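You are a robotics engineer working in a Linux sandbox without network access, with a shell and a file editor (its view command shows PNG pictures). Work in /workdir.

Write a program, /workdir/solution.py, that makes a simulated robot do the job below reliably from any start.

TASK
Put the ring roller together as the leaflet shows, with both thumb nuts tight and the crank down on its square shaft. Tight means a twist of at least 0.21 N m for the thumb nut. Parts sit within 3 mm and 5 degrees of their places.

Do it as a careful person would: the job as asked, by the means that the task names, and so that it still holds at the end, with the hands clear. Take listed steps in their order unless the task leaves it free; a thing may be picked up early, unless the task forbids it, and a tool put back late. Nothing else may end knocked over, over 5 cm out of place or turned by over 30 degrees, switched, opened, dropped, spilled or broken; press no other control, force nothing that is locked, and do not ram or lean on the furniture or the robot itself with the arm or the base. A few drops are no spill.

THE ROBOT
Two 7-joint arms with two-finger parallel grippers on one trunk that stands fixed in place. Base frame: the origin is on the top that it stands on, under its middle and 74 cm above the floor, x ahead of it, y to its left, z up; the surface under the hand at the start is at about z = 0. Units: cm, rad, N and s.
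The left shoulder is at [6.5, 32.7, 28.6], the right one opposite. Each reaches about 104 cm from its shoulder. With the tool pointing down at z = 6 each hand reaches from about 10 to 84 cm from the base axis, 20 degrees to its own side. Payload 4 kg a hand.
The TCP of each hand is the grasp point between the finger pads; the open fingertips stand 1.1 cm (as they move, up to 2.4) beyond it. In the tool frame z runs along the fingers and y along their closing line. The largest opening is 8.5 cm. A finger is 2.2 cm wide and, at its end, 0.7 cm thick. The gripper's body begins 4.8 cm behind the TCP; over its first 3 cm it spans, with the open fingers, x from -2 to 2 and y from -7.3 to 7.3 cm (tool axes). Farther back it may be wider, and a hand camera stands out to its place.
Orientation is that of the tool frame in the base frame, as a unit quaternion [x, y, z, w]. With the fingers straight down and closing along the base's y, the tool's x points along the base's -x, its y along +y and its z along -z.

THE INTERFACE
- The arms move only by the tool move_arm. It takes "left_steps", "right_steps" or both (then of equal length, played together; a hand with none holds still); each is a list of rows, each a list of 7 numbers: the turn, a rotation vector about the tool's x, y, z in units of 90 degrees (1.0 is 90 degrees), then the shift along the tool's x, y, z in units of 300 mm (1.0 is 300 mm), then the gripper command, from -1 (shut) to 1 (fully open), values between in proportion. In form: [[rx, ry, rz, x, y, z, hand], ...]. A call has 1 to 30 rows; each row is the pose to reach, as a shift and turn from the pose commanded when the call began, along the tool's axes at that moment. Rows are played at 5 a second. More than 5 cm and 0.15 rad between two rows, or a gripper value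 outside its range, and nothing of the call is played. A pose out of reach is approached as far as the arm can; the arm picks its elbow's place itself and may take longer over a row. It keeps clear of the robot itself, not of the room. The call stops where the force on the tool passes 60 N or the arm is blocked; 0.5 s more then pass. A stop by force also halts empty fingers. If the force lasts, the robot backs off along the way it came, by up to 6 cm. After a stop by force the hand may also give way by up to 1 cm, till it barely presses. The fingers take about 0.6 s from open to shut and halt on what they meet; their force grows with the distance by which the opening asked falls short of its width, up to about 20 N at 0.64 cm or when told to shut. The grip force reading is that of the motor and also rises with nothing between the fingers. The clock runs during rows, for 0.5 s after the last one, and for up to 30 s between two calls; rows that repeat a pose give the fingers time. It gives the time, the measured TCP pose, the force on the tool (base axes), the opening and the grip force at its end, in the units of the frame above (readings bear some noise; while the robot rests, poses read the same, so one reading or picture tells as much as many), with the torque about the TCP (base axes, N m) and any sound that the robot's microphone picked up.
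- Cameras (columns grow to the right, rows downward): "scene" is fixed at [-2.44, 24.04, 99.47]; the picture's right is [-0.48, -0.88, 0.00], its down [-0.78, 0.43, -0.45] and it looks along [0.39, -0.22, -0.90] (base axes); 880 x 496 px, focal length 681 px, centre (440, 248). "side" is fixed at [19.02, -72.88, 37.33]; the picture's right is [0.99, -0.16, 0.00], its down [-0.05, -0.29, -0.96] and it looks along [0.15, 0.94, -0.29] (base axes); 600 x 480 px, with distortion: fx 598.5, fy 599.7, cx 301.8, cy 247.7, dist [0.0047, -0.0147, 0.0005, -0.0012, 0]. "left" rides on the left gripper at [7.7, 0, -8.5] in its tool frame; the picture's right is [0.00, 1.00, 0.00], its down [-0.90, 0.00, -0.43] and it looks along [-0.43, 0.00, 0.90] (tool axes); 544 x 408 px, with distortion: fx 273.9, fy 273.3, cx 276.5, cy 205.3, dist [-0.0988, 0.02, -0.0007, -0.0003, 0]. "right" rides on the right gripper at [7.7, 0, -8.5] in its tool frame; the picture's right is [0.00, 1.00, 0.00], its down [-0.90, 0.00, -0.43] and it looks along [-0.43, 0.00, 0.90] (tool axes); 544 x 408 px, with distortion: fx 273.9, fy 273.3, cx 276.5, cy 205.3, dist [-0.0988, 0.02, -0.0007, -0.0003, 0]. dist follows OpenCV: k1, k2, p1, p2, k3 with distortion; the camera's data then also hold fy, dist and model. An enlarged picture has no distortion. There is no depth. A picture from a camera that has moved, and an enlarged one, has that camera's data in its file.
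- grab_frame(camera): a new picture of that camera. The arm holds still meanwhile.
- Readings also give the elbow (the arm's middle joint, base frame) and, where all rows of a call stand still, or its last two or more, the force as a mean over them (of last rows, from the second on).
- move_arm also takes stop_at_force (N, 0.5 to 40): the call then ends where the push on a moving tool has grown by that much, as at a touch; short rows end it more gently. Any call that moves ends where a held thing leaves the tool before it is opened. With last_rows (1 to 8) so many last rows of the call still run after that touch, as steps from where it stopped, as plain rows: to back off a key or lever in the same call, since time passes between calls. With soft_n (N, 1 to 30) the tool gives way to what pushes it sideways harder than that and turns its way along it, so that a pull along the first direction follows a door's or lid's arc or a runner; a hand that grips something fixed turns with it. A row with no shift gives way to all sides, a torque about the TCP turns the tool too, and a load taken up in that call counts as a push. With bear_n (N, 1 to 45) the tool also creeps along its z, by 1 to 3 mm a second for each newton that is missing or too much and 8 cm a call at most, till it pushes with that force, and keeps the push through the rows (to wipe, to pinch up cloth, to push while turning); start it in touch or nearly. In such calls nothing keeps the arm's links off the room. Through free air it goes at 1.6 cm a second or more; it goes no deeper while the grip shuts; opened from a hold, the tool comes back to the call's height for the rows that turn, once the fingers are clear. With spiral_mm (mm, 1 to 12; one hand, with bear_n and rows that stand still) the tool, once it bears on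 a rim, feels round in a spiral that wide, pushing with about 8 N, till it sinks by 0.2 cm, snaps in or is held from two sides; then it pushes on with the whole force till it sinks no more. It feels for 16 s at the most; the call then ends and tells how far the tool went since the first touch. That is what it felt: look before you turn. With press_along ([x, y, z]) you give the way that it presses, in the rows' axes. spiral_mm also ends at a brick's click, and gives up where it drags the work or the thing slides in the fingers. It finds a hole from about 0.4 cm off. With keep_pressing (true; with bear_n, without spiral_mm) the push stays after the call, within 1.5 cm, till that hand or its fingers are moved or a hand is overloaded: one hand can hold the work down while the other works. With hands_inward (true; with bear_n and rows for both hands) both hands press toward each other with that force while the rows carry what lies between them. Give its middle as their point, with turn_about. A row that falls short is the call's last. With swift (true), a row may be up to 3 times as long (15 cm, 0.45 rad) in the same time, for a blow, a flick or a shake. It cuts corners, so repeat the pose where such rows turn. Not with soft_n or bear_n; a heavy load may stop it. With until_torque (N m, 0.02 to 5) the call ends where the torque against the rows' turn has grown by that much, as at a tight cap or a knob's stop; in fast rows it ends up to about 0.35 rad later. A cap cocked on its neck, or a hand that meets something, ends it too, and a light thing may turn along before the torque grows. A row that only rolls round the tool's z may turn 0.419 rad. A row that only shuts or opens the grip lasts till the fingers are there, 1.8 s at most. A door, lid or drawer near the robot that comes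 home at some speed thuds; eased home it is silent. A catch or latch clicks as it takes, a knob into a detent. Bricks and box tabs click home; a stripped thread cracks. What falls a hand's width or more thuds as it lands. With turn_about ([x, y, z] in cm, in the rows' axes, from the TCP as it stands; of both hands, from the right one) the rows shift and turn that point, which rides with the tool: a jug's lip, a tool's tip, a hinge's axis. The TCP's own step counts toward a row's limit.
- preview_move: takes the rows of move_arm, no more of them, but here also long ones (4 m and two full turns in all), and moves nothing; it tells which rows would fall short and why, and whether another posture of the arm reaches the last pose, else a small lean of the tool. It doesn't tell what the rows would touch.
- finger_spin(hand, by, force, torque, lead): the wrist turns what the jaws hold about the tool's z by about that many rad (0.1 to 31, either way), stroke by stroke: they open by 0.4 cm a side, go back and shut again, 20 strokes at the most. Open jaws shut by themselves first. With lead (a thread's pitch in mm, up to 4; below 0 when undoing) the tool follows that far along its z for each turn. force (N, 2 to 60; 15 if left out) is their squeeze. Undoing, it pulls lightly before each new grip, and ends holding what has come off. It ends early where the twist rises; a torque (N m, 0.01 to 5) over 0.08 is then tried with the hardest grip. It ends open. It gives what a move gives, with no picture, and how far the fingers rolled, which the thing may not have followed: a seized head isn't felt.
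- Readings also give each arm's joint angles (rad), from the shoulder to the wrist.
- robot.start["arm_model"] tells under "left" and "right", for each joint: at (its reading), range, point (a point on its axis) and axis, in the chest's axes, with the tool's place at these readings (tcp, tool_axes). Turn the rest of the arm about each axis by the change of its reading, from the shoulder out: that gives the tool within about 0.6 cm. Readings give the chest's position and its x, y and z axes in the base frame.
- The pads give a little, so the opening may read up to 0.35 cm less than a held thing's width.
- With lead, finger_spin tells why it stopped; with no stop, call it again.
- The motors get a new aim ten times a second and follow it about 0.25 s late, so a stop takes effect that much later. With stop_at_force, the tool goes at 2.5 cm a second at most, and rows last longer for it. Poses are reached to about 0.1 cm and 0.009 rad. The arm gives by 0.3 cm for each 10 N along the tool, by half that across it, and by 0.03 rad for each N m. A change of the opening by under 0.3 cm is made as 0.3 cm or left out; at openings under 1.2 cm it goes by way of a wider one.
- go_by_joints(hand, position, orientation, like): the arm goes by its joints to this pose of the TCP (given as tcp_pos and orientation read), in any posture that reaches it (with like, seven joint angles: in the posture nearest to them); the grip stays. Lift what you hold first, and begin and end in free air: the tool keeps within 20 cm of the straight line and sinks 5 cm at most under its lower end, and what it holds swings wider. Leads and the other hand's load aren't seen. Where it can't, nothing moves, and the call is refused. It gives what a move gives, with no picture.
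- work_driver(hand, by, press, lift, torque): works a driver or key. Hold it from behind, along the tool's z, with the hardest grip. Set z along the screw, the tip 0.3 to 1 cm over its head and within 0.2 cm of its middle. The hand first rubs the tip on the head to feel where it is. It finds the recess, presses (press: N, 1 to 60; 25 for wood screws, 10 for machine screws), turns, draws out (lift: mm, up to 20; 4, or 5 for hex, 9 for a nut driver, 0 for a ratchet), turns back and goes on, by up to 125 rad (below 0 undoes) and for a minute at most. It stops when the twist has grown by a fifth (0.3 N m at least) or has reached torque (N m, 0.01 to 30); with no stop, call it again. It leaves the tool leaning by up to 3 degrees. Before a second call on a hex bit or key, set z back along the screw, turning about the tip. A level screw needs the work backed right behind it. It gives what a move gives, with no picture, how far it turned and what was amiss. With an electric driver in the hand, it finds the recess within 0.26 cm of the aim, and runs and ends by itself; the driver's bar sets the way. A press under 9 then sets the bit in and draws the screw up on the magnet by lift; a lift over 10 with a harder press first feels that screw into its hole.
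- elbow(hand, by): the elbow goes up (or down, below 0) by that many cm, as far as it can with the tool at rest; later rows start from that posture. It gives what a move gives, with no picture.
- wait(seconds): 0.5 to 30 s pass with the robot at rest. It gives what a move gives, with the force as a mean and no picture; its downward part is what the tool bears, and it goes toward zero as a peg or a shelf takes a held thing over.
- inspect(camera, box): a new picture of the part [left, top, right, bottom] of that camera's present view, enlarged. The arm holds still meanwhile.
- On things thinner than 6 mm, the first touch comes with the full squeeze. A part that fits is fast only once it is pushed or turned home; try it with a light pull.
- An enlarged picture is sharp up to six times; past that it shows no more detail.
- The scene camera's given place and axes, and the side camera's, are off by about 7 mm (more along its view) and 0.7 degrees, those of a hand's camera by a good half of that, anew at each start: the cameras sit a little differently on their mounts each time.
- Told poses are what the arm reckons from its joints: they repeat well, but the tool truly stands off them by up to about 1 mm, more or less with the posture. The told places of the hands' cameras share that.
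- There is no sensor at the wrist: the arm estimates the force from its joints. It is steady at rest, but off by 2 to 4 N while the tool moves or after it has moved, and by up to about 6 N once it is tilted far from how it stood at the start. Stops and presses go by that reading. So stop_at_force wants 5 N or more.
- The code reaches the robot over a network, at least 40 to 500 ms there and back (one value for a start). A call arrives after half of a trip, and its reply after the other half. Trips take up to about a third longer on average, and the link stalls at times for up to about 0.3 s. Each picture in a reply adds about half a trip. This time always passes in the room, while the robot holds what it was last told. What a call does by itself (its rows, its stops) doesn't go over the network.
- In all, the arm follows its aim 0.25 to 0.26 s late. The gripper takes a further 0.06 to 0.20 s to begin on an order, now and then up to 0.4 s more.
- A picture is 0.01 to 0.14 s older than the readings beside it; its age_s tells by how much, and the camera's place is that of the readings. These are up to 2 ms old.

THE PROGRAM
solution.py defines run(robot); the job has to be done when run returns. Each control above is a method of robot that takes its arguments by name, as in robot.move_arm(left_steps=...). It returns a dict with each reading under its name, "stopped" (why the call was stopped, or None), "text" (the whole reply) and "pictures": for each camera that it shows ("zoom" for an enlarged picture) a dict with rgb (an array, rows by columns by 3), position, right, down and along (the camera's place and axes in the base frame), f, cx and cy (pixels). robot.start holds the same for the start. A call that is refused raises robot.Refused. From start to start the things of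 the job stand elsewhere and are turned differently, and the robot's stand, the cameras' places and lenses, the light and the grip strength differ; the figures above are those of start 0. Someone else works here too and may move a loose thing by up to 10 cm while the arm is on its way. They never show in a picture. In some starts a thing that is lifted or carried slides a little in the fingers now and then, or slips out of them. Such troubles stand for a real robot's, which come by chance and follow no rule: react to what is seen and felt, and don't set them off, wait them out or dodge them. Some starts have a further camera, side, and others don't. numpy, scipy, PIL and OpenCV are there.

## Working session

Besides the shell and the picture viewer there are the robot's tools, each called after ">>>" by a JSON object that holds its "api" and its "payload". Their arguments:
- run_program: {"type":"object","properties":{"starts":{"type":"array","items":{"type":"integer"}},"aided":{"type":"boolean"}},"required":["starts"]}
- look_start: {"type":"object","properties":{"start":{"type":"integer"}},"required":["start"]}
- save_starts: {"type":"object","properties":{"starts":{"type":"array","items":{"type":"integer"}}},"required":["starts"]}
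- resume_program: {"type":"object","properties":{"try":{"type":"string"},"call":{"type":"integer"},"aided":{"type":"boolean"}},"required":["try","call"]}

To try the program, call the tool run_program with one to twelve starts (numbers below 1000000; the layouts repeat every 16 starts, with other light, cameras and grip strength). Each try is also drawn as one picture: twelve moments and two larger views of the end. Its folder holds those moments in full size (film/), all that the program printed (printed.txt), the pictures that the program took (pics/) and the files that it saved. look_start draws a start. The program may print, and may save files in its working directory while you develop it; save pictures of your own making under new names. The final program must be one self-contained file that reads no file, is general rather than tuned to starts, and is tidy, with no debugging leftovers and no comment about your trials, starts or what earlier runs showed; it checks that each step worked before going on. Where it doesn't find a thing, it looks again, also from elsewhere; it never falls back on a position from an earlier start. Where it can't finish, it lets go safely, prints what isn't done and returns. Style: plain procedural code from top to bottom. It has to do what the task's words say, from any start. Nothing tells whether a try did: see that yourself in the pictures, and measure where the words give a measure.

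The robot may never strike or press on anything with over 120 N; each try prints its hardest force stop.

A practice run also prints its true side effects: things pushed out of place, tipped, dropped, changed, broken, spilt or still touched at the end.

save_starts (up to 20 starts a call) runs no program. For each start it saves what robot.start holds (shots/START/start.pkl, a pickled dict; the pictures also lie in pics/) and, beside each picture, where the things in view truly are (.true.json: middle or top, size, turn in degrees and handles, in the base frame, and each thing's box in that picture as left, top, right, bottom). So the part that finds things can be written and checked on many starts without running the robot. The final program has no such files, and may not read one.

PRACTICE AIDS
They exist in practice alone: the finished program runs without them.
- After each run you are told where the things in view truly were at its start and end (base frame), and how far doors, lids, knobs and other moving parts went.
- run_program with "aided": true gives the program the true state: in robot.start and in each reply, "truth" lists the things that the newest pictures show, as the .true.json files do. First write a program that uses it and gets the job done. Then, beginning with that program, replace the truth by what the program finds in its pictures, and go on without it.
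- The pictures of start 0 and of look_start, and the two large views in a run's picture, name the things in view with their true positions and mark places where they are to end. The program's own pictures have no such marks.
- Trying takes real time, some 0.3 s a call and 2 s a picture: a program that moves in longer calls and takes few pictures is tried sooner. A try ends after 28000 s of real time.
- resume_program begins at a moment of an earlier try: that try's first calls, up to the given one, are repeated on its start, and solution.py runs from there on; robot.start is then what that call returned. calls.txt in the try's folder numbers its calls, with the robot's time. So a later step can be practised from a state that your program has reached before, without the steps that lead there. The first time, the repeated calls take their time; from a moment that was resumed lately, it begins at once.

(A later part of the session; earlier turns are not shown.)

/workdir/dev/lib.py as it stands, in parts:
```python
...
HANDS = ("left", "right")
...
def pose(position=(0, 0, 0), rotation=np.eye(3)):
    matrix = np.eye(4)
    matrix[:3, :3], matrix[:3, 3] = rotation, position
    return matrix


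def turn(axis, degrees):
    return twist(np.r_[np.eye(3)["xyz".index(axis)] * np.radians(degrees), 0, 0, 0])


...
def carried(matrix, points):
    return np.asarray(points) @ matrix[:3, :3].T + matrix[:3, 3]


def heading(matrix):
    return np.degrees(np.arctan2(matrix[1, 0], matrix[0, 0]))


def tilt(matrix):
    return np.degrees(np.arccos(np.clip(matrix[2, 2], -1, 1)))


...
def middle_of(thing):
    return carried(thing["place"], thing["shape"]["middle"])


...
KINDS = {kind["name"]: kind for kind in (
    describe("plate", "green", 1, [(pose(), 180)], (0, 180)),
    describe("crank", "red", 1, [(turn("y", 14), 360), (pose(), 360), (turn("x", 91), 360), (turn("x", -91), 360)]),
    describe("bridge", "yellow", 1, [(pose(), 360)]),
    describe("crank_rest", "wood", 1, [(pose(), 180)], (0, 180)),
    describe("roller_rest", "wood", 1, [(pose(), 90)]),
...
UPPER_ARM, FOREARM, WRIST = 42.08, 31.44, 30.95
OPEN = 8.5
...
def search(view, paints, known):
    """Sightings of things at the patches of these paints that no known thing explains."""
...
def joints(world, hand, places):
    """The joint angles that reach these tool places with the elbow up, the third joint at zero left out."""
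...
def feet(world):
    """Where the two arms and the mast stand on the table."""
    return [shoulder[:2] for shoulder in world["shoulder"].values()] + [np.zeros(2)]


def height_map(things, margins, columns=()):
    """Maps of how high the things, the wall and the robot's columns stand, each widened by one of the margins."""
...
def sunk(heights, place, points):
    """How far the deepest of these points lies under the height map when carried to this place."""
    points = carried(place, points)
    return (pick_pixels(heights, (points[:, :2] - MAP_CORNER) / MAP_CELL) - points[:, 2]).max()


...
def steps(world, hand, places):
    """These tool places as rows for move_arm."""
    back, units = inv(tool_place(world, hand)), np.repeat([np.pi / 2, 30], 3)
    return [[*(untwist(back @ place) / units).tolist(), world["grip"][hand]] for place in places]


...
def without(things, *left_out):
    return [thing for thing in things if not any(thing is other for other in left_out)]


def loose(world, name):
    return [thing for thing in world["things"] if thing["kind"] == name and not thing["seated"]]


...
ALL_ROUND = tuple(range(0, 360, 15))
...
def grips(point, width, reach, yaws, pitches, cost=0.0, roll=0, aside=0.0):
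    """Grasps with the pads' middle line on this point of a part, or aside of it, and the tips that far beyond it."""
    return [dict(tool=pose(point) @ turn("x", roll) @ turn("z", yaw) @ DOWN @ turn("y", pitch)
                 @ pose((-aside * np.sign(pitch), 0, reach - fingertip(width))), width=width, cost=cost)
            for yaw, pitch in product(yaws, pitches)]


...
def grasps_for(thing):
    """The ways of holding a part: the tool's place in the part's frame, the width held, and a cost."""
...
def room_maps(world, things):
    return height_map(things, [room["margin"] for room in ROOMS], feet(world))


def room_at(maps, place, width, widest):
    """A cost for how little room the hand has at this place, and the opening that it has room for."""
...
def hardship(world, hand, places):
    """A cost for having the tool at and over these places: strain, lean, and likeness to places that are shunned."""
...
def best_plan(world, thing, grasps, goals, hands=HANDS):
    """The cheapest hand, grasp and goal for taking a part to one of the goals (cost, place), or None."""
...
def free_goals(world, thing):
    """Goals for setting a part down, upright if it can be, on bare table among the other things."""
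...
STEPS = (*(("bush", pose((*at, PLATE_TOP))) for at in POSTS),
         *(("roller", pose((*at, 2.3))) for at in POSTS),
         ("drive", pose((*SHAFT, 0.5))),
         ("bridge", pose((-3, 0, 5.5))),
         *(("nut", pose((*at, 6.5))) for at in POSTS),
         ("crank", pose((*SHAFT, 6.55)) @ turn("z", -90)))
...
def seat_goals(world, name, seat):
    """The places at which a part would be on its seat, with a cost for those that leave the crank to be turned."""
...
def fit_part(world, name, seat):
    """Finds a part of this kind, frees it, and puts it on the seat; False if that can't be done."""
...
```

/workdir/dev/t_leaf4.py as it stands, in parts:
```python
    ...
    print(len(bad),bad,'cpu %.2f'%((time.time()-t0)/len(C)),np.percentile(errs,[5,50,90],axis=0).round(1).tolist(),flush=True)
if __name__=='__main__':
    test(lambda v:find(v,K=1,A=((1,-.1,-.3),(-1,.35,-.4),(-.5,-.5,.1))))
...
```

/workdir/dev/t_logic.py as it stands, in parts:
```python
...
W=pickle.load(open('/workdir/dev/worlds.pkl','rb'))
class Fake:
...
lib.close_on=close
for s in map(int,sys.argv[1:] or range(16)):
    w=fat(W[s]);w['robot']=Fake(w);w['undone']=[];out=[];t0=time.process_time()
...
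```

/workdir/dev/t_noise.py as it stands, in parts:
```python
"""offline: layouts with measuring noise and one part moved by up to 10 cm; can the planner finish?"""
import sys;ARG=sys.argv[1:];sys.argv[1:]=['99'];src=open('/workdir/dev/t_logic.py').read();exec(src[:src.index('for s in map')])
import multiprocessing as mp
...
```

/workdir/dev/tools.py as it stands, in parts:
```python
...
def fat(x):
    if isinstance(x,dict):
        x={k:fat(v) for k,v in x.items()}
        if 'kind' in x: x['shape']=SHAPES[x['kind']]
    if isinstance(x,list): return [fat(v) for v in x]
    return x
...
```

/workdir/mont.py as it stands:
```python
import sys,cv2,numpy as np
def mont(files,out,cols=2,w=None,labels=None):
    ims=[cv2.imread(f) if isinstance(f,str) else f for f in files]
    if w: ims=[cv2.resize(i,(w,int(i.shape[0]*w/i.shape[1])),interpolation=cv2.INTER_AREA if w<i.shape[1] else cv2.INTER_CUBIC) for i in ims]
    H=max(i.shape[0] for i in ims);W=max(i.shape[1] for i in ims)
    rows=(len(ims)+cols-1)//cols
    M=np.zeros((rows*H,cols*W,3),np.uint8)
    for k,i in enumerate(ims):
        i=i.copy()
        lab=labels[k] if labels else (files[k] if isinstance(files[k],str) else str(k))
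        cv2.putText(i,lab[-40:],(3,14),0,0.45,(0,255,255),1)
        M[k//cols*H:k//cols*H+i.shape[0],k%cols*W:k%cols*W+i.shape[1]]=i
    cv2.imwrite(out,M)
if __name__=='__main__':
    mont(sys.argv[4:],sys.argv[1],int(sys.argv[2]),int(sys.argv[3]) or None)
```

>>> {"api": "run_program", "payload": {"starts": [608,609,611,613,614,615,616,619,620,621,622,623]}}

```text
start 608: the program ran to its end; ended at 537 s after 274 calls; force stops 0; side effects: none; picture: runs/043_start608/film.png
truly, at the start (base frame, cm): bronze bush middle [38.4, 34.3, 1.8], turned 13.0 degrees; grooved roller middle [18.1, 6.7, 1.5], turned 41.0 degrees; bronze bush middle [38.5, 23.0, 1.8], turned 132.0 degrees; grooved roller middle [26.6, 23.5, 1.5], turned 37.0 degrees; knurled drive roller middle [17.9, -2.4, 2.5], turned 85.0 degrees; bridge plate middle [14.1, -14.9, 0.5], turned 9.0 degrees; crank middle [41.8, -17.6, 5.1], turned -112.0 degrees; thumb nut middle [35.0, 43.5, 0.8], turned -82.0 degrees; thumb nut middle [18.0, 15.1, 0.8], turned 177.0 degrees; crank rest middle [40.2, -14.0, 1.8], turned -58.0 degrees; leaflet middle [60.5, 13.5, 13.3], turned -82.0 degrees; rolled steel ring middle [63.9, 52.9, 2.4], turned -79.0 degrees; rolled steel ring middle [64.0, 53.0, 0.8], turned -90.0 degrees; roller rest middle [27.5, -29.0, 1.1], turned -90.0 degrees; grease tin middle [67.0, -36.0, 4.3], turned -102.0 degrees
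truly, at the end (base frame, cm): bronze bush middle [28.2, 10.5, 3.8], turned -31.0 degrees; grooved roller middle [28.2, 10.4, 3.8], turned 41.0 degrees; bronze bush middle [28.2, 1.5, 3.8], turned 130.0 degrees; grooved roller middle [28.2, 1.5, 3.8], turned -12.0 degrees; knurled drive roller middle [34.6, 6.0, 5.0], turned 180.0 degrees; bridge plate middle [31.6, 6.0, 6.0], turned -90.0 degrees; crank middle [34.5, 0.9, 10.3], turned -90.0 degrees; thumb nut middle [28.2, 1.5, 7.2], turned -61.0 degrees; thumb nut middle [28.2, 10.5, 7.2], turned -118.0 degrees
The ring roller is put together.

start 609: the program ran to its end; ended at 486 s after 263 calls; force stops 0; side effects: none; picture: runs/043_start609/film.png
truly, at the start (base frame, cm): bronze bush middle [12.6, 25.6, 1.8], turned -37.0 degrees; grooved roller middle [44.8, -0.7, 1.5], turned -71.0 degrees; bronze bush middle [39.5, 17.1, 1.8], turned -179.0 degrees; grooved roller middle [16.7, 9.9, 1.5], turned -127.0 degrees; knurled drive roller middle [16.2, -7.5, 4.5], turned -45.0 degrees; bridge plate middle [18.8, -24.8, 0.5], turned -66.0 degrees; crank middle [38.2, -18.7, 3.0], turned 153.0 degrees; thumb nut middle [45.8, 20.8, 0.8], turned -92.0 degrees; thumb nut middle [34.3, 14.6, 0.8], turned 94.0 degrees; leaflet middle [62.8, -3.3, 13.3], turned -90.0 degrees; crank rest middle [35.7, -26.2, 1.8], turned -96.0 degrees
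truly, at the end (base frame, cm): bronze bush middle [28.2, -8.5, 3.8], turned -22.0 degrees; grooved roller middle [28.2, -8.6, 3.8], turned -39.0 degrees; bronze bush middle [28.2, 0.5, 3.8], turned 167.0 degrees; grooved roller middle [28.2, 0.5, 3.8], turned 175.0 degrees; knurled drive roller middle [34.6, -4.1, 5.0], turned 0.0 degrees; bridge plate middle [31.6, -4.0, 6.0], turned -90.0 degrees; crank middle [34.6, -9.2, 10.3], turned -90.0 degrees; thumb nut middle [28.2, -8.5, 7.2], turned -32.0 degrees; thumb nut middle [28.2, 0.5, 7.2], turned 180.0 degrees; roller rest middle [27.5, -39.0, 1.1], turned -90.0 degrees
The ring roller is put together.

start 611: the program ran to its end; ended at 614 s after 262 calls; force stops 0; side effects: none; picture: runs/043_start611/film.png
truly, at the start (base frame, cm): bronze bush middle [13.2, 27.4, 1.8], turned 52.0 degrees; grooved roller middle [40.0, 15.0, 1.5], turned 144.0 degrees; bronze bush middle [48.6, 14.9, 1.8], turned -75.0 degrees; grooved roller middle [14.5, 10.0, 1.5], turned -156.0 degrees; knurled drive roller middle [41.7, -42.3, 4.5], turned -127.0 degrees; bridge plate middle [21.3, -26.5, 0.5], turned 2.0 degrees; crank middle [15.7, -18.8, 2.9], turned 53.0 degrees; thumb nut middle [43.5, 30.9, 0.8], turned -85.0 degrees; thumb nut middle [22.1, 28.1, 0.8], turned -7.0 degrees; leaflet middle [60.4, -16.2, 13.3], turned -97.0 degrees; crank rest middle [40.5, -27.5, 1.8], turned -90.0 degrees; grease tin middle [67.0, -46.0, 4.3], turned -102.0 degrees; roller rest middle [27.5, -39.0, 1.1], turned -90.0 degrees; rolled steel ring middle [63.9, 42.9, 2.4], turned -79.0 degrees
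truly, at the end (base frame, cm): bronze bush middle [28.2, -8.5, 3.8], turned 64.0 degrees; grooved roller middle [28.2, 0.4, 3.8], turned 178.0 degrees; bronze bush middle [28.2, 0.5, 3.8], turned -102.0 degrees; grooved roller middle [28.3, -8.4, 3.8], turned -158.0 degrees; knurled drive roller middle [34.6, -4.0, 5.0], turned -90.0 degrees; bridge plate middle [31.6, -4.0, 6.0], turned -90.0 degrees; crank middle [34.6, -9.1, 10.3], turned -90.0 degrees; thumb nut middle [28.2, 0.5, 7.2], turned -65.0 degrees; thumb nut middle [28.2, -8.5, 7.2], turned 94.0 degrees; roller rest middle [27.5, -39.0, 1.1], turned -90.0 degrees
The ring roller is put together.

start 613: the program ran to its end; ended at 580 s after 281 calls; force stops 0; side effects: none; picture: runs/043_start613/film.png
truly, at the start (base frame, cm): bronze bush middle [20.7, 9.5, 1.8], turned -74.0 degrees; grooved roller middle [11.5, 44.9, 1.5], turned -75.0 degrees; bronze bush middle [14.7, 20.4, 1.8], turned -138.0 degrees; grooved roller middle [30.1, 33.7, 1.5], turned 14.0 degrees; knurled drive roller middle [40.9, -20.1, 4.5], turned 169.0 degrees; bridge plate middle [17.8, -5.1, 0.5], turned 8.0 degrees; crank middle [35.9, 22.9, 3.8], turned 147.0 degrees; thumb nut middle [27.9, 51.3, 0.8], turned -173.0 degrees; thumb nut middle [26.7, 42.1, 0.8], turned -28.0 degrees; leaflet middle [60.7, 6.0, 13.3], turned -84.0 degrees; crank rest middle [40.5, -7.5, 1.8], turned -90.0 degrees; rolled steel ring middle [63.9, 62.9, 2.4], turned -79.0 degrees; rolled steel ring middle [64.0, 63.0, 0.8], turned -90.0 degrees; roller rest middle [27.5, -19.0, 1.1], turned -90.0 degrees
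truly, at the end (base frame, cm): bronze bush middle [28.2, 11.5, 3.8], turned -86.0 degrees; grooved roller middle [28.1, 11.6, 3.8], turned -74.0 degrees; bronze bush middle [28.2, 20.5, 3.8], turned -157.0 degrees; grooved roller middle [28.2, 20.5, 3.8], turned -13.0 degrees; knurled drive roller middle [34.6, 16.0, 5.0], turned 180.0 degrees; bridge plate middle [31.6, 16.0, 6.0], turned -90.0 degrees; crank middle [34.6, 10.9, 10.3], turned -90.0 degrees; thumb nut middle [28.2, 20.5, 7.2], turned -99.0 degrees; thumb nut middle [28.2, 11.5, 7.2], turned 92.0 degrees
The ring roller is put together.

start 614: the program ran to its end; ended at 557 s after 295 calls; force stops 0; side effects: none; picture: runs/043_start614/film.png
truly, at the start (base frame, cm): bronze bush middle [43.6, 0.6, 1.8], turned 133.0 degrees; grooved roller middle [5.5, 21.5, 1.5], turned -38.0 degrees; bronze bush middle [17.8, 15.0, 1.8], turned 77.0 degrees; grooved roller middle [26.2, 27.9, 1.5], turned -32.0 degrees; knurled drive roller middle [18.0, -29.3, 4.5], turned -58.0 degrees; bridge plate middle [14.6, -13.6, 0.5], turned 128.0 degrees; crank middle [41.4, -11.3, 1.3], turned 153.0 degrees; thumb nut middle [32.7, 35.7, 0.8], turned -78.0 degrees; thumb nut middle [23.8, 36.4, 0.8], turned -135.0 degrees; crank rest middle [37.1, -21.1, 1.8], turned -100.0 degrees; leaflet middle [60.9, 2.4, 13.3], turned -88.0 degrees; roller rest middle [27.5, -29.0, 1.1], turned -90.0 degrees; grease tin middle [67.0, -36.0, 4.3], turned -102.0 degrees
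truly, at the end (base frame, cm): bronze bush middle [28.2, 10.5, 3.8], turned 136.0 degrees; grooved roller middle [28.2, 10.5, 3.8], turned -37.0 degrees; bronze bush middle [28.2, 1.5, 3.7], turned 73.0 degrees; grooved roller middle [28.3, 1.6, 3.8], turned -3.0 degrees; knurled drive roller middle [34.6, 6.0, 5.0], turned -90.0 degrees; bridge plate middle [31.5, 6.0, 6.0], turned -90.0 degrees; crank middle [34.5, 0.9, 10.3], turned -90.0 degrees; thumb nut middle [28.2, 10.5, 7.2], turned -12.0 degrees; thumb nut middle [28.2, 1.5, 7.2], turned -151.0 degrees
The ring roller is put together.

start 615: the program ran to its end; ended at 473 s after 253 calls; force stops 0; side effects: none; picture: runs/043_start615/film.png
truly, at the start (base frame, cm): bronze bush middle [14.3, -19.3, 1.8], turned 149.0 degrees; grooved roller middle [18.9, -0.5, 1.5], turned -84.0 degrees; bronze bush middle [29.9, 36.0, 1.8], turned -167.0 degrees; grooved roller middle [40.6, 28.7, 1.5], turned 138.0 degrees; knurled drive roller middle [27.5, -41.7, 2.5], turned -82.0 degrees; bridge plate middle [27.6, -23.0, 0.5], turned 137.0 degrees; crank middle [25.9, -30.6, 2.9], turned -165.0 degrees; thumb nut middle [17.1, 8.4, 0.8], turned 20.0 degrees; thumb nut middle [23.2, 11.1, 0.8], turned -58.0 degrees; grease tin middle [67.0, -46.0, 4.3], turned -102.0 degrees; leaflet middle [58.5, -1.7, 13.3], turned -78.0 degrees; crank rest middle [40.5, -27.5, 1.8], turned -90.0 degrees; roller rest middle [17.0, -41.5, 1.1], turned -82.0 degrees
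truly, at the end (base frame, cm): bronze bush middle [28.2, 0.5, 3.8], turned -180.0 degrees; grooved roller middle [28.2, 0.5, 3.8], turned -83.0 degrees; bronze bush middle [28.2, -8.4, 3.7], turned 136.0 degrees; grooved roller middle [28.2, -8.4, 3.8], turned 46.0 degrees; knurled drive roller middle [34.6, -4.1, 5.0], turned 90.0 degrees; bridge plate middle [31.5, -4.1, 6.0], turned -90.0 degrees; crank middle [34.7, -9.2, 10.4], turned -90.0 degrees; thumb nut middle [28.2, -8.5, 7.2], turned 79.0 degrees; thumb nut middle [28.2, 0.5, 7.2], turned 8.0 degrees; roller rest middle [17.0, -41.5, 1.1], turned -82.0 degrees
The ring roller is put together.

start 616: the program ran to its end; ended at 626 s after 311 calls; force stops 0; side effects: none; picture: runs/043_start616/film.png
truly, at the start (base frame, cm): bronze bush middle [34.1, 28.8, 1.8], turned 80.0 degrees; grooved roller middle [17.8, 12.7, 1.5], turned 74.0 degrees; bronze bush middle [31.2, 39.1, 1.8], turned -43.0 degrees; grooved roller middle [48.3, 46.6, 1.5], turned -175.0 degrees; knurled drive roller middle [47.2, -33.6, 4.5], turned -25.0 degrees; bridge plate middle [28.5, -14.4, 0.5], turned -105.0 degrees; crank middle [38.7, -6.3, 2.9], turned -133.0 degrees; thumb nut middle [40.2, 19.4, 0.8], turned -25.0 degrees; thumb nut middle [17.0, 36.3, 0.8], turned -106.0 degrees; leaflet middle [60.2, 1.1, 13.3], turned -99.0 degrees; crank rest middle [40.5, -17.5, 1.8], turned -90.0 degrees; roller rest middle [27.5, -29.0, 1.1], turned -90.0 degrees
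truly, at the end (base frame, cm): bronze bush middle [28.2, 10.5, 3.8], turned 66.0 degrees; grooved roller middle [28.2, 10.5, 3.8], turned 59.0 degrees; bronze bush middle [28.2, 1.5, 3.8], turned -98.0 degrees; grooved roller middle [28.2, 1.5, 3.8], turned 54.0 degrees; knurled drive roller middle [34.6, 6.0, 5.0], turned -1.0 degrees; bridge plate middle [31.5, 6.0, 6.0], turned -90.0 degrees; crank middle [34.5, 0.9, 10.3], turned -91.0 degrees; thumb nut middle [28.2, 1.5, 7.2], turned 104.0 degrees; thumb nut middle [28.2, 10.5, 7.2], turned 4.0 degrees
The ring roller is put together.

start 619: the program ran to its end; ended at 412 s after 169 calls; force stops 0; side effects: none; picture: runs/043_start619/film.png
truly, at the start (base frame, cm): bronze bush middle [11.6, 26.4, 1.8], turned 102.0 degrees; grooved roller middle [9.4, 48.1, 1.5], turned 73.0 degrees; bronze bush middle [44.9, 20.2, 1.8], turned -54.0 degrees; grooved roller middle [32.2, 50.9, 1.5], turned 17.0 degrees; knurled drive roller middle [31.1, 7.0, 4.5], turned 17.0 degrees; bridge plate middle [16.0, 5.3, 0.5], turned 67.0 degrees; crank middle [44.5, 3.2, 3.6], turned 59.0 degrees; thumb nut middle [23.7, 63.4, 0.8], turned -105.0 degrees; thumb nut middle [46.1, 25.8, 0.8], turned -101.0 degrees; leaflet middle [64.4, 28.5, 13.3], turned -87.0 degrees; crank rest middle [42.5, 0.6, 1.8], turned -85.0 degrees; roller rest middle [27.5, -9.0, 1.1], turned -90.0 degrees; rolled steel ring middle [63.9, 72.9, 2.4], turned -79.0 degrees; rolled steel ring middle [64.0, 73.0, 0.8], turned -90.0 degrees
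truly, at the end (base frame, cm): bronze bush middle [28.2, 21.5, 3.8], turned 101.0 degrees; grooved roller middle [0.3, 48.4, 1.5], turned 72.0 degrees; bronze bush middle [28.2, 30.5, 3.8], turned -27.0 degrees; grooved roller middle [28.3, 30.5, 3.8], turned -9.0 degrees; knurled drive roller middle [31.1, 7.0, 4.5], turned 17.0 degrees; bridge plate middle [16.0, 5.3, 0.5], turned 67.0 degrees; crank middle [44.5, 3.2, 3.6], turned 59.0 degrees; thumb nut middle [46.1, 25.8, 0.8], turned -101.0 degrees
Not done: fit a roller, fit a drive, fit a bridge, fit a nut, fit a nut, fit a crank, turn the crank as shown

start 620: the program ran to its end; ended at 807 s after 331 calls; force stops 0; side effects: none; picture: runs/043_start620/film.png
truly, at the start (base frame, cm): bronze bush middle [39.4, 16.4, 1.8], turned 14.0 degrees; grooved roller middle [25.6, 21.1, 1.5], turned -100.0 degrees; bronze bush middle [22.1, 29.0, 1.8], turned 159.0 degrees; grooved roller middle [11.0, 4.6, 1.5], turned 118.0 degrees; knurled drive roller middle [35.7, -36.8, 4.5], turned -32.0 degrees; bridge plate middle [20.0, -18.3, 0.5], turned -132.0 degrees; crank middle [16.6, -20.2, 2.9], turned -61.0 degrees; thumb nut middle [9.6, 12.5, 0.8], turned -109.0 degrees; thumb nut middle [3.9, 22.9, 0.8], turned 92.0 degrees; crank rest middle [35.5, -22.5, 1.8], turned -90.0 degrees; leaflet middle [55.4, 5.5, 13.3], turned -95.0 degrees; roller rest middle [22.5, -34.0, 1.1], turned -90.0 degrees; grease tin middle [62.0, -41.0, 4.3], turned -102.0 degrees
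truly, at the end (base frame, cm): bronze bush middle [23.2, -3.5, 3.8], turned 18.0 degrees; grooved roller middle [23.2, -3.5, 3.8], turned -68.0 degrees; bronze bush middle [23.2, 5.5, 3.8], turned 101.0 degrees; grooved roller middle [23.3, 5.5, 3.8], turned 90.0 degrees; knurled drive roller middle [29.6, 1.0, 5.0], turned 1.0 degrees; bridge plate middle [26.5, 1.0, 6.0], turned -90.0 degrees; crank middle [29.7, -4.1, 10.3], turned -89.0 degrees; thumb nut middle [23.2, -3.5, 7.2], turned -55.0 degrees; thumb nut middle [23.2, 5.5, 7.2], turned -137.0 degrees; roller rest middle [22.5, -34.0, 1.1], turned -90.0 degrees
The ring roller is put together.

start 621: the program ran to its end; ended at 745 s after 326 calls; force stops 0; side effects: none; picture: runs/043_start621/film.png
truly, at the start (base frame, cm): bronze bush middle [19.6, -20.9, 1.8], turned 16.0 degrees; grooved roller middle [39.6, 41.0, 1.5], turned -113.0 degrees; bronze bush middle [27.3, 16.0, 1.8], turned 84.0 degrees; grooved roller middle [19.0, 20.5, 1.5], turned 23.0 degrees; knurled drive roller middle [24.1, -27.5, 4.5], turned -71.0 degrees; bridge plate middle [15.2, -6.3, 0.5], turned -131.0 degrees; crank middle [41.5, -14.7, 1.3], turned 64.0 degrees; thumb nut middle [33.3, 31.4, 0.8], turned 63.0 degrees; thumb nut middle [35.2, 23.4, 0.8], turned 25.0 degrees; leaflet middle [57.6, -8.3, 13.3], turned -94.0 degrees; crank rest middle [40.5, -27.5, 1.8], turned -90.0 degrees; roller rest middle [27.5, -39.0, 1.1], turned -90.0 degrees; grease tin middle [67.0, -46.0, 4.3], turned -102.0 degrees
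truly, at the end (base frame, cm): bronze bush middle [28.3, 0.5, 3.7], turned 52.0 degrees; grooved roller middle [28.3, -8.5, 3.8], turned -140.0 degrees; bronze bush middle [28.2, -8.5, 3.7], turned 0.0 degrees; grooved roller middle [28.3, 0.5, 3.8], turned -20.0 degrees; knurled drive roller middle [34.6, -4.0, 5.0], turned -91.0 degrees; bridge plate middle [31.6, -4.0, 6.0], turned -90.0 degrees; crank middle [34.6, -9.1, 10.3], turned -91.0 degrees; thumb nut middle [28.2, 0.5, 7.2], turned 104.0 degrees; thumb nut middle [28.2, -8.5, 7.2], turned 147.0 degrees; roller rest middle [27.5, -39.0, 1.1], turned -90.0 degrees
The ring roller is put together.

start 622: the program ran to its end; ended at 548 s after 281 calls; force stops 0; side effects: none; picture: runs/043_start622/film.png
truly, at the start (base frame, cm): bronze bush middle [37.8, -52.6, 1.8], turned 75.0 degrees; grooved roller middle [22.9, -45.1, 1.5], turned 81.0 degrees; bronze bush middle [19.2, -9.0, 1.8], turned -14.0 degrees; grooved roller middle [25.4, -59.1, 1.5], turned -52.0 degrees; knurled drive roller middle [6.9, -21.6, 4.5], turned 15.0 degrees; bridge plate middle [36.1, -16.3, 0.5], turned 162.0 degrees; crank middle [49.5, -26.1, 2.9], turned -35.0 degrees; thumb nut middle [12.8, -55.7, 0.8], turned -72.0 degrees; thumb nut middle [34.1, -37.2, 0.8], turned -66.0 degrees; roller rest middle [22.5, 9.0, 1.1], turned 90.0 degrees
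truly, at the end (base frame, cm): bronze bush middle [21.8, -21.5, 3.8], turned 123.0 degrees; grooved roller middle [21.8, -21.5, 3.8], turned 59.0 degrees; bronze bush middle [21.7, -30.5, 3.8], turned -59.0 degrees; grooved roller middle [21.7, -30.5, 3.8], turned -109.0 degrees; knurled drive roller middle [15.4, -26.0, 5.0], turned 0.0 degrees; bridge plate middle [18.5, -26.0, 6.0], turned 90.0 degrees; crank middle [15.5, -20.9, 10.4], turned 90.0 degrees; thumb nut middle [21.8, -30.5, 7.2], turned 47.0 degrees; thumb nut middle [21.8, -21.5, 7.2], turned -33.0 degrees
The ring roller is put together.

start 623: the program ran to its end; ended at 527 s after 287 calls; force stops 0; side effects: none; picture: runs/043_start623/film.png
truly, at the start (base frame, cm): bronze bush middle [36.1, 30.6, 1.8], turned 102.0 degrees; grooved roller middle [55.1, 43.8, 1.5], turned 4.0 degrees; bronze bush middle [22.2, 28.8, 1.8], turned 29.0 degrees; grooved roller middle [43.0, 38.3, 1.5], turned 148.0 degrees; knurled drive roller middle [30.7, -30.5, 2.5], turned 14.0 degrees; bridge plate middle [17.1, -4.0, 0.5], turned 113.0 degrees; crank middle [22.4, -1.0, 3.5], turned -12.0 degrees; thumb nut middle [26.0, 50.4, 0.8], turned 82.0 degrees; thumb nut middle [46.2, 12.3, 0.8], turned 60.0 degrees; crank rest middle [40.5, -7.5, 1.8], turned -90.0 degrees; grease tin middle [67.0, -26.0, 4.3], turned -102.0 degrees; leaflet middle [61.3, 16.2, 13.3], turned -86.0 degrees; roller rest middle [27.5, -21.2, 1.1], turned -76.0 degrees
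truly, at the end (base frame, cm): bronze bush middle [28.2, 11.5, 3.8], turned 43.0 degrees; grooved roller middle [28.3, 11.5, 3.8], turned -27.0 degrees; bronze bush middle [28.2, 20.5, 3.8], turned 28.0 degrees; grooved roller middle [28.2, 20.4, 3.8], turned 104.0 degrees; knurled drive roller middle [34.6, 15.9, 5.0], turned -180.0 degrees; bridge plate middle [31.6, 16.0, 6.0], turned -90.0 degrees; crank middle [34.7, 10.8, 10.3], turned -90.0 degrees; thumb nut middle [28.2, 20.5, 7.2], turned 104.0 degrees; thumb nut middle [28.2, 11.5, 7.2], turned 139.0 degrees
The ring roller is put together.
```

View /workdir/runs/043_start619/film.png

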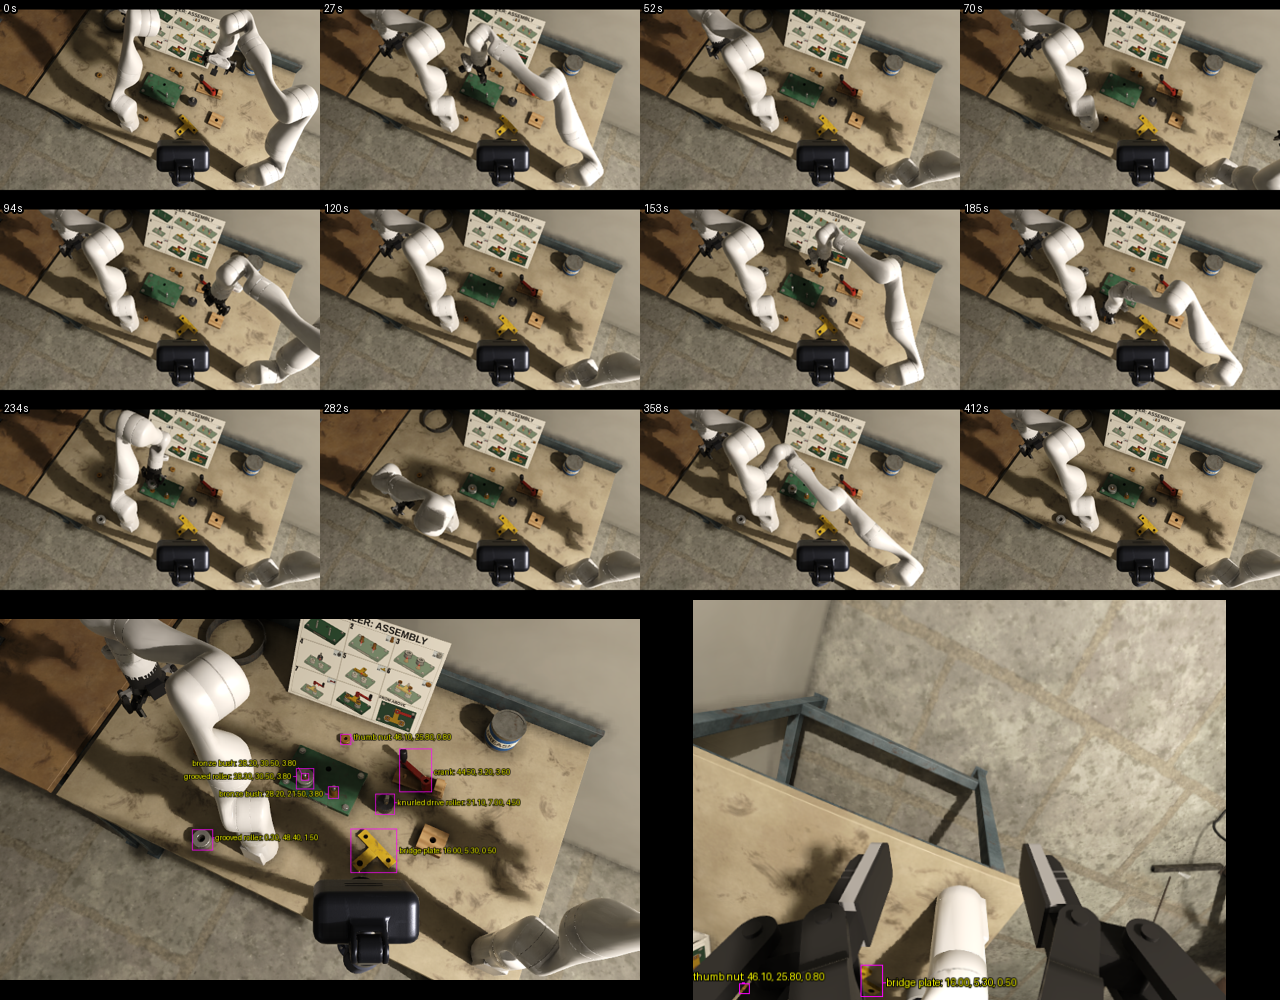

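```bash
cd /workdir; cat runs/043_start619/calls.txt | sed -n 55,175p | awk '{printf "%s|", $0} END{print ""}' | sed 's/ s / /g; s/move_arm/m/g; s/inspect/I/g' | cut -c1-2500; ls runs/043_start619/pics | tr '\n' ' ' | sed 's/[0-9]*_[a-z]*\.json //g' | cut -c1-1500
```

```text
55 122.5 I|56 125.5 I|57 130.3 I|58 133.8 I|59 137.2 I|60 141.2 I|61 145.0 m|62 150.9 m|63 152.8 m|64 153.0 I|65 158.4 m|66 159.7 m|67 161.8 m|68 162.0 I|69 162.3 I|70 163.8 m|71 167.1 m|72 168.0 m|73 168.1 I|74 169.4 m|75 170.7 m|76 170.9 I|77 171.3 I|78 176.7 m|79 178.8 m|80 178.9 I|81 185.4 m|82 186.7 m|83 188.6 m|84 188.8 I|85 189.2 I|86 190.7 m|87 193.8 m|88 194.7 m|89 194.8 I|90 196.3 m|91 197.7 m|92 197.9 I|93 198.3 I|94 203.7 m|95 205.2 m|96 205.4 I|97 208.1 I|98 217.9 m|99 220.9 m|100 223.4 m|101 223.6 I|102 229.8 m|103 231.5 m|104 233.6 m|105 233.8 I|106 234.8 I|107 236.3 m|108 239.6 m|109 240.5 m|110 240.7 I|111 242.0 m|112 243.3 m|113 243.5 I|114 243.9 I|115 247.6 m|116 253.4 m|117 255.9 m|118 257.3 m|119 258.6 m|120 260.2 m|121 266.0 m|122 268.9 m|123 271.5 m|124 271.7 I|125 276.5 m|126 276.8 I|127 282.1 m|128 282.3 I|129 287.2 m|130 287.5 I|131 292.3 m|132 292.5 I|133 297.6 m|134 297.8 I|135 303.6 m|136 309.6 m|137 311.9 m|138 318.5 m|139 320.6 m|140 322.5 m|141 322.7 I|142 328.5 m|143 328.6 I|144 333.7 m|145 333.9 I|146 339.3 m|147 339.5 I|148 346.0 m|149 352.1 m|150 356.0 m|151 357.0 m|152 358.2 m|153 365.5 m|154 368.9 m|155 371.6 m|156 371.8 I|157 376.9 m|158 377.1 I|159 383.2 m|160 383.4 I|161 388.6 m|162 388.8 I|163 393.3 m|164 393.5 I|165 399.6 m|166 399.8 I|167 405.3 m|168 405.5 I|169 411.7 m|
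000_left.png 000_right.png 000_scene.png 000_side.png 006_zoom.png 010_zoom.png 014_zoom.png 020_zoom.png 024_zoom.png 028_zoom.png 029_zoom.png 030_zoom.png 031_zoom.png 032_zoom.png 034_zoom.png 035_zoom.png 036_zoom.png 037_zoom.png 038_zoom.png 039_zoom.png 041_zoom.png 044_zoom.png 045_zoom.png 046_zoom.png 047_zoom.png 049_zoom.png 050_zoom.png 052_zoom.png 053_zoom.png 057_zoom.png 058_zoom.png 059_zoom.png 060_zoom.png 061_zoom.png 063_zoom.png 064_zoom.png 066_zoom.png 067_zoom.png 071_zoom.png 072_zoom.png 073_zoom.png 074_zoom.png 076_zoom.png 077_zoom.png 079_zoom.png 085_zoom.png 090_zoom.png 091_zoom.png 095_zoom.png 099_zoom.png 100_zoom.png 103_zoom.png 108_zoom.png 109_zoom.png 113_zoom.png 117_zoom.png 118_zoom.png 121_zoom.png 122_zoom.png 128_zoom.png 133_zoom.png 134_zoom.png 138_zoom.png 141_zoom.png 142_zoom.png 154_zoom.png 156_zoom.png 159_zoom.png 161_zoom.png 163_zoom.png 166_zoom.png 174_zoom.png 176_zoom.png 178_zoom.png 181_zoom.png 191_zoom.png 193_zoom.png 196_zoom.png 198_zoom.png 200_zoom.png 203_zoom.png 205_zoom.png 
```

```bash
cd /workdir && cat > dev/t_moved.py <<'E'
"""offline: a part was moved by up to 10 cm; can the planner get it seated?"""
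import sys;ARG=sys.argv[1:];sys.argv[1:]=['99'];src=open('/workdir/dev/t_logic.py').read();exec(src[:src.index('for s in map')])
import multiprocessing as mp
def one(seed):
    global out
    rng=np.random.default_rng(seed);s=int(rng.integers(16));w=fat(W[s]);w['robot']=Fake(w);w['undone']=[];out=[]
    k=int(rng.integers(9));name,seat=STEPS[k]
    for n,st in STEPS[:k]:
        L=loose(w,n);t=L[int(rng.integers(len(L)))];t.update(place=w['plate']@st,seated=True)
    L=loose(w,name);t=L[int(rng.integers(len(L)))]
    for o in L: o['quality']=.6
    t['quality']=.9;others=without(w['things'],t);H,=height_map(others,[.5],feet(w));p0=t['place']
    if name=='crank' and 17<tilt(p0)<80 or name=='crank' and tilt(p0)<10: p0=pose(middle_of(t)*(1,1,0))@turn('z',heading(p0))@KINDS[name]['stances'][0][0]
    for _ in range(999):
        a=rng.random()*6.283;d=rng.uniform(5,10);pl=pose((d*np.cos(a),d*np.sin(a),0))@p0;xy=carried(pl,t['shape']['middle'])[:2]
        if sunk(H,pl,t['shape']['marks'][:,:3])<.15 and -5<xy[0]: break
    t['place']=pl;t0=time.process_time();ok=lib.fit_part(w,name,seat)
    return ok,name,'%d L%d %s t%.0f at %s feet%s cpu %.0f: %s %s'%(seed,s,name,tilt(pl),xy.round(1),np.round([norm(xy-f) for f in feet(w)]),time.process_time()-t0,' | '.join(out)[:200],w['robot'].bad[:1])
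if __name__=='__main__':
    res=mp.Pool(2).map(one,range(int(ARG[0]),int(ARG[1])),1);cnt={}
    for ok,n,l in res:
        cnt.setdefault(n,[]).append(ok)
        if not ok or l.count('|')>=4 or 'LIMIT' in l and len(ARG)>2: print('OK ' if ok else 'BAD',l)
    print({k:'%d/%d'%(sum(v),len(v)) for k,v in sorted(cnt.items())})
E
cat > /tmp/p619.py <<'E'
import sys;sys.path.insert(0,'dev');sys.argv[1:]=['99'];src=open('/workdir/dev/t_logic.py').read();exec(src[:src.index('for s in map')])
w=fat(W[11]);w['robot']=Fake(w);out=[]
t=min(loose(w,'roller'),key=lambda t:middle_of(t)[0]);t['place']=pose((0.3,48.4,0))
maps=room_maps(w,without(w['things'],t))
for pitch in (-45,-30,-15,0,15,30,45,60):
    G=grips((0,0,1.5),5.0,1.3,ALL_ROUND,[pitch]); T=t['place']@np.array([g['tool'] for g in G])
    room=np.array([room_at(maps,x,5.0,OPEN)[0] for x in T])
    for h in HANDS:
        c=hardship(w,h,T)+room; k=c.argmin()
        if np.isfinite(c[k]): print(pitch,h,np.isfinite(c).sum(),'best %.1f'%c[k],'wrist',carried(T[k],(0,0,-WRIST)),joints(w,h,T[k])[0])
for _ in range(1):
    print(best_plan(w,t,grasps_for(t),seat_goals(w,'roller',STEPS[2][1])))
    p=best_plan(w,t,grasps_for(t),free_goals(w,t));print(p and (p['cost'],p['hand']))
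E
python /tmp/p619.py; timeout 500 python dev/t_moved.py 0 500 | cut -c1-260
```

```text
{'cost': np.float64(5.514124111515535), 'hand': 'right', 'grasp': array([[ 0.43,  0.87,  0.25, -0.32],
       [ 0.75, -0.5 ,  0.43, -0.56],
       [ 0.5 ,  0.  , -0.87,  2.62],
       [ 0.  ,  0.  ,  0.  ,  1.  ]]), 'width': 5.0, 'opening': 7.0, 'goal': array([[ 0.87,  0.5 ,  0.  , 28.28],
       [-0.5 ,  0.87,  0.  , 30.62],
       [ 0.  ,  0.  ,  1.  ,  2.3 ],
       [ 0.  ,  0.  ,  0.  ,  1.  ]])}
(np.float64(10.907880391136949), 'right')
{'bridge': '65/65', 'bush': '94/94', 'crank': '66/66', 'drive': '58/58', 'nut': '120/120', 'roller': '97/97'}
```

```bash
cd /workdir && sed -i 's/grips((0,0,1.5),5.0,1.3,/grips((0,0,1.5),5.0,0.8,/' /tmp/p619.py && python /tmp/p619.py | head -12; cat > /tmp/msgs.py <<'E'
import sys; sys.path.insert(0,'dev')
from tools import *
import re,collections,os
C=collections.Counter(); rows=[]
for f in sorted(glob.glob('runs/0[1-4]*/log.txt')):
    for l in open(f):
        if 'out of reach' in l:
            m=re.search(r'\(row \d+: ([^)]*)',l); C[re.sub(r'[\d.]+','N',m[1])[:70] if m else l[-80:]]+=1
for k,v in C.most_common(12): print(v,k)
E
python /tmp/msgs.py; python - <<'E'
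import pickle
s=pickle.load(open('/workdir/shots/11/start.pkl','rb')); print(s['arm_model']['left'])
E
```

```text
-45 left 10 best 2.1 wrist [ 6.2  70.42 24.3 ] [1.57 0.88 2.1  0.22 0.94 0.05]
-45 right 2 best 2.8 wrist [-15.82  32.28  24.3 ] [ 1.89  1.33  0.72 -0.92  0.92 -1.52]
-30 left 8 best 1.7 wrist [ 0.3  64.52 29.42] [1.75 0.71 2.28 0.14 0.67 0.04]
-30 right 1 best 2.2 wrist [-7.76 34.44 29.42] [ 1.77  1.25  0.73 -0.47  0.82 -2.15]
30 right 1 best 1.8 wrist [-7.76 34.44 29.42] [ 1.77  1.25  0.73 -0.47  0.82  0.99]
45 right 2 best 2.8 wrist [-15.82  32.28  24.3 ] [ 1.89  1.33  0.72 -0.92  0.92  1.62]
60 right 2 best 5.8 wrist [-19.45  28.65  17.62] [ 1.96  1.39  0.82 -1.32  0.97  2.02]
{'cost': np.float64(5.514124111515535), 'hand': 'right', 'grasp': array([[ 0.43,  0.87,  0.25, -0.32],
       [ 0.75, -0.5 ,  0.43, -0.56],
       [ 0.5 ,  0.  , -0.87,  2.62],
       [ 0.  ,  0.  ,  0.  ,  1.  ]]), 'width': 5.0, 'opening': 7.0, 'goal': array([[ 0.87,  0.5 ,  0.  , 28.28],
       [-0.5 ,  0.87,  0.  , 30.62],
92 the arm would meet the other arm; short by N cm and N rad
73 joint N, N at its end (N is at the shoulder
37 joint N at its end (N is at the shoulder
31 the arm would meet the robot's body; short by N cm and N rad
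{'at': [0.03892, 0.185, 0.53896, 1.74568, -0.10001, 1.23866, -2.61625], 'range': [[-3.05433, 3.05433], [-2.19911, 2.19911], [-3.05433, 3.05433], [0.03491, 2.53073], [-3.05433, 3.05433], [-2.04204, 2.04204], [-3.05433, 3.05433]], 'point': [[6.0, 33.0, -12.83], [6.02, 33.54, 0.0], [9.91, 34.02, 20.68], [14.08, 33.31, 41.3], [31.43, 42.63, 34.44], [40.1, 47.64, 30.98], [40.1, 47.62, 14.23]], 'axis': [[0.0, 0.0, -1.0], [0.0389, 0.9992, 0.0], [0.1839, -0.0072, 0.9829], [-0.4706, 0.8773, 0.0944], [0.8178, 0.4739, -0.3265], [-0.5013, 0.8653, 0.0001], [-0.0004, -0.0001, -1.0]], 'slides': [False, False, False, False, False, False, False], 'tcp': [40.1, 47.62, 0.03], 'tool_axes': [[-1.0, 0.0003, 0.0004], [0.0003, 1.0, -0.0001], [-0.0004, -0.0001, -1.0]]}
```

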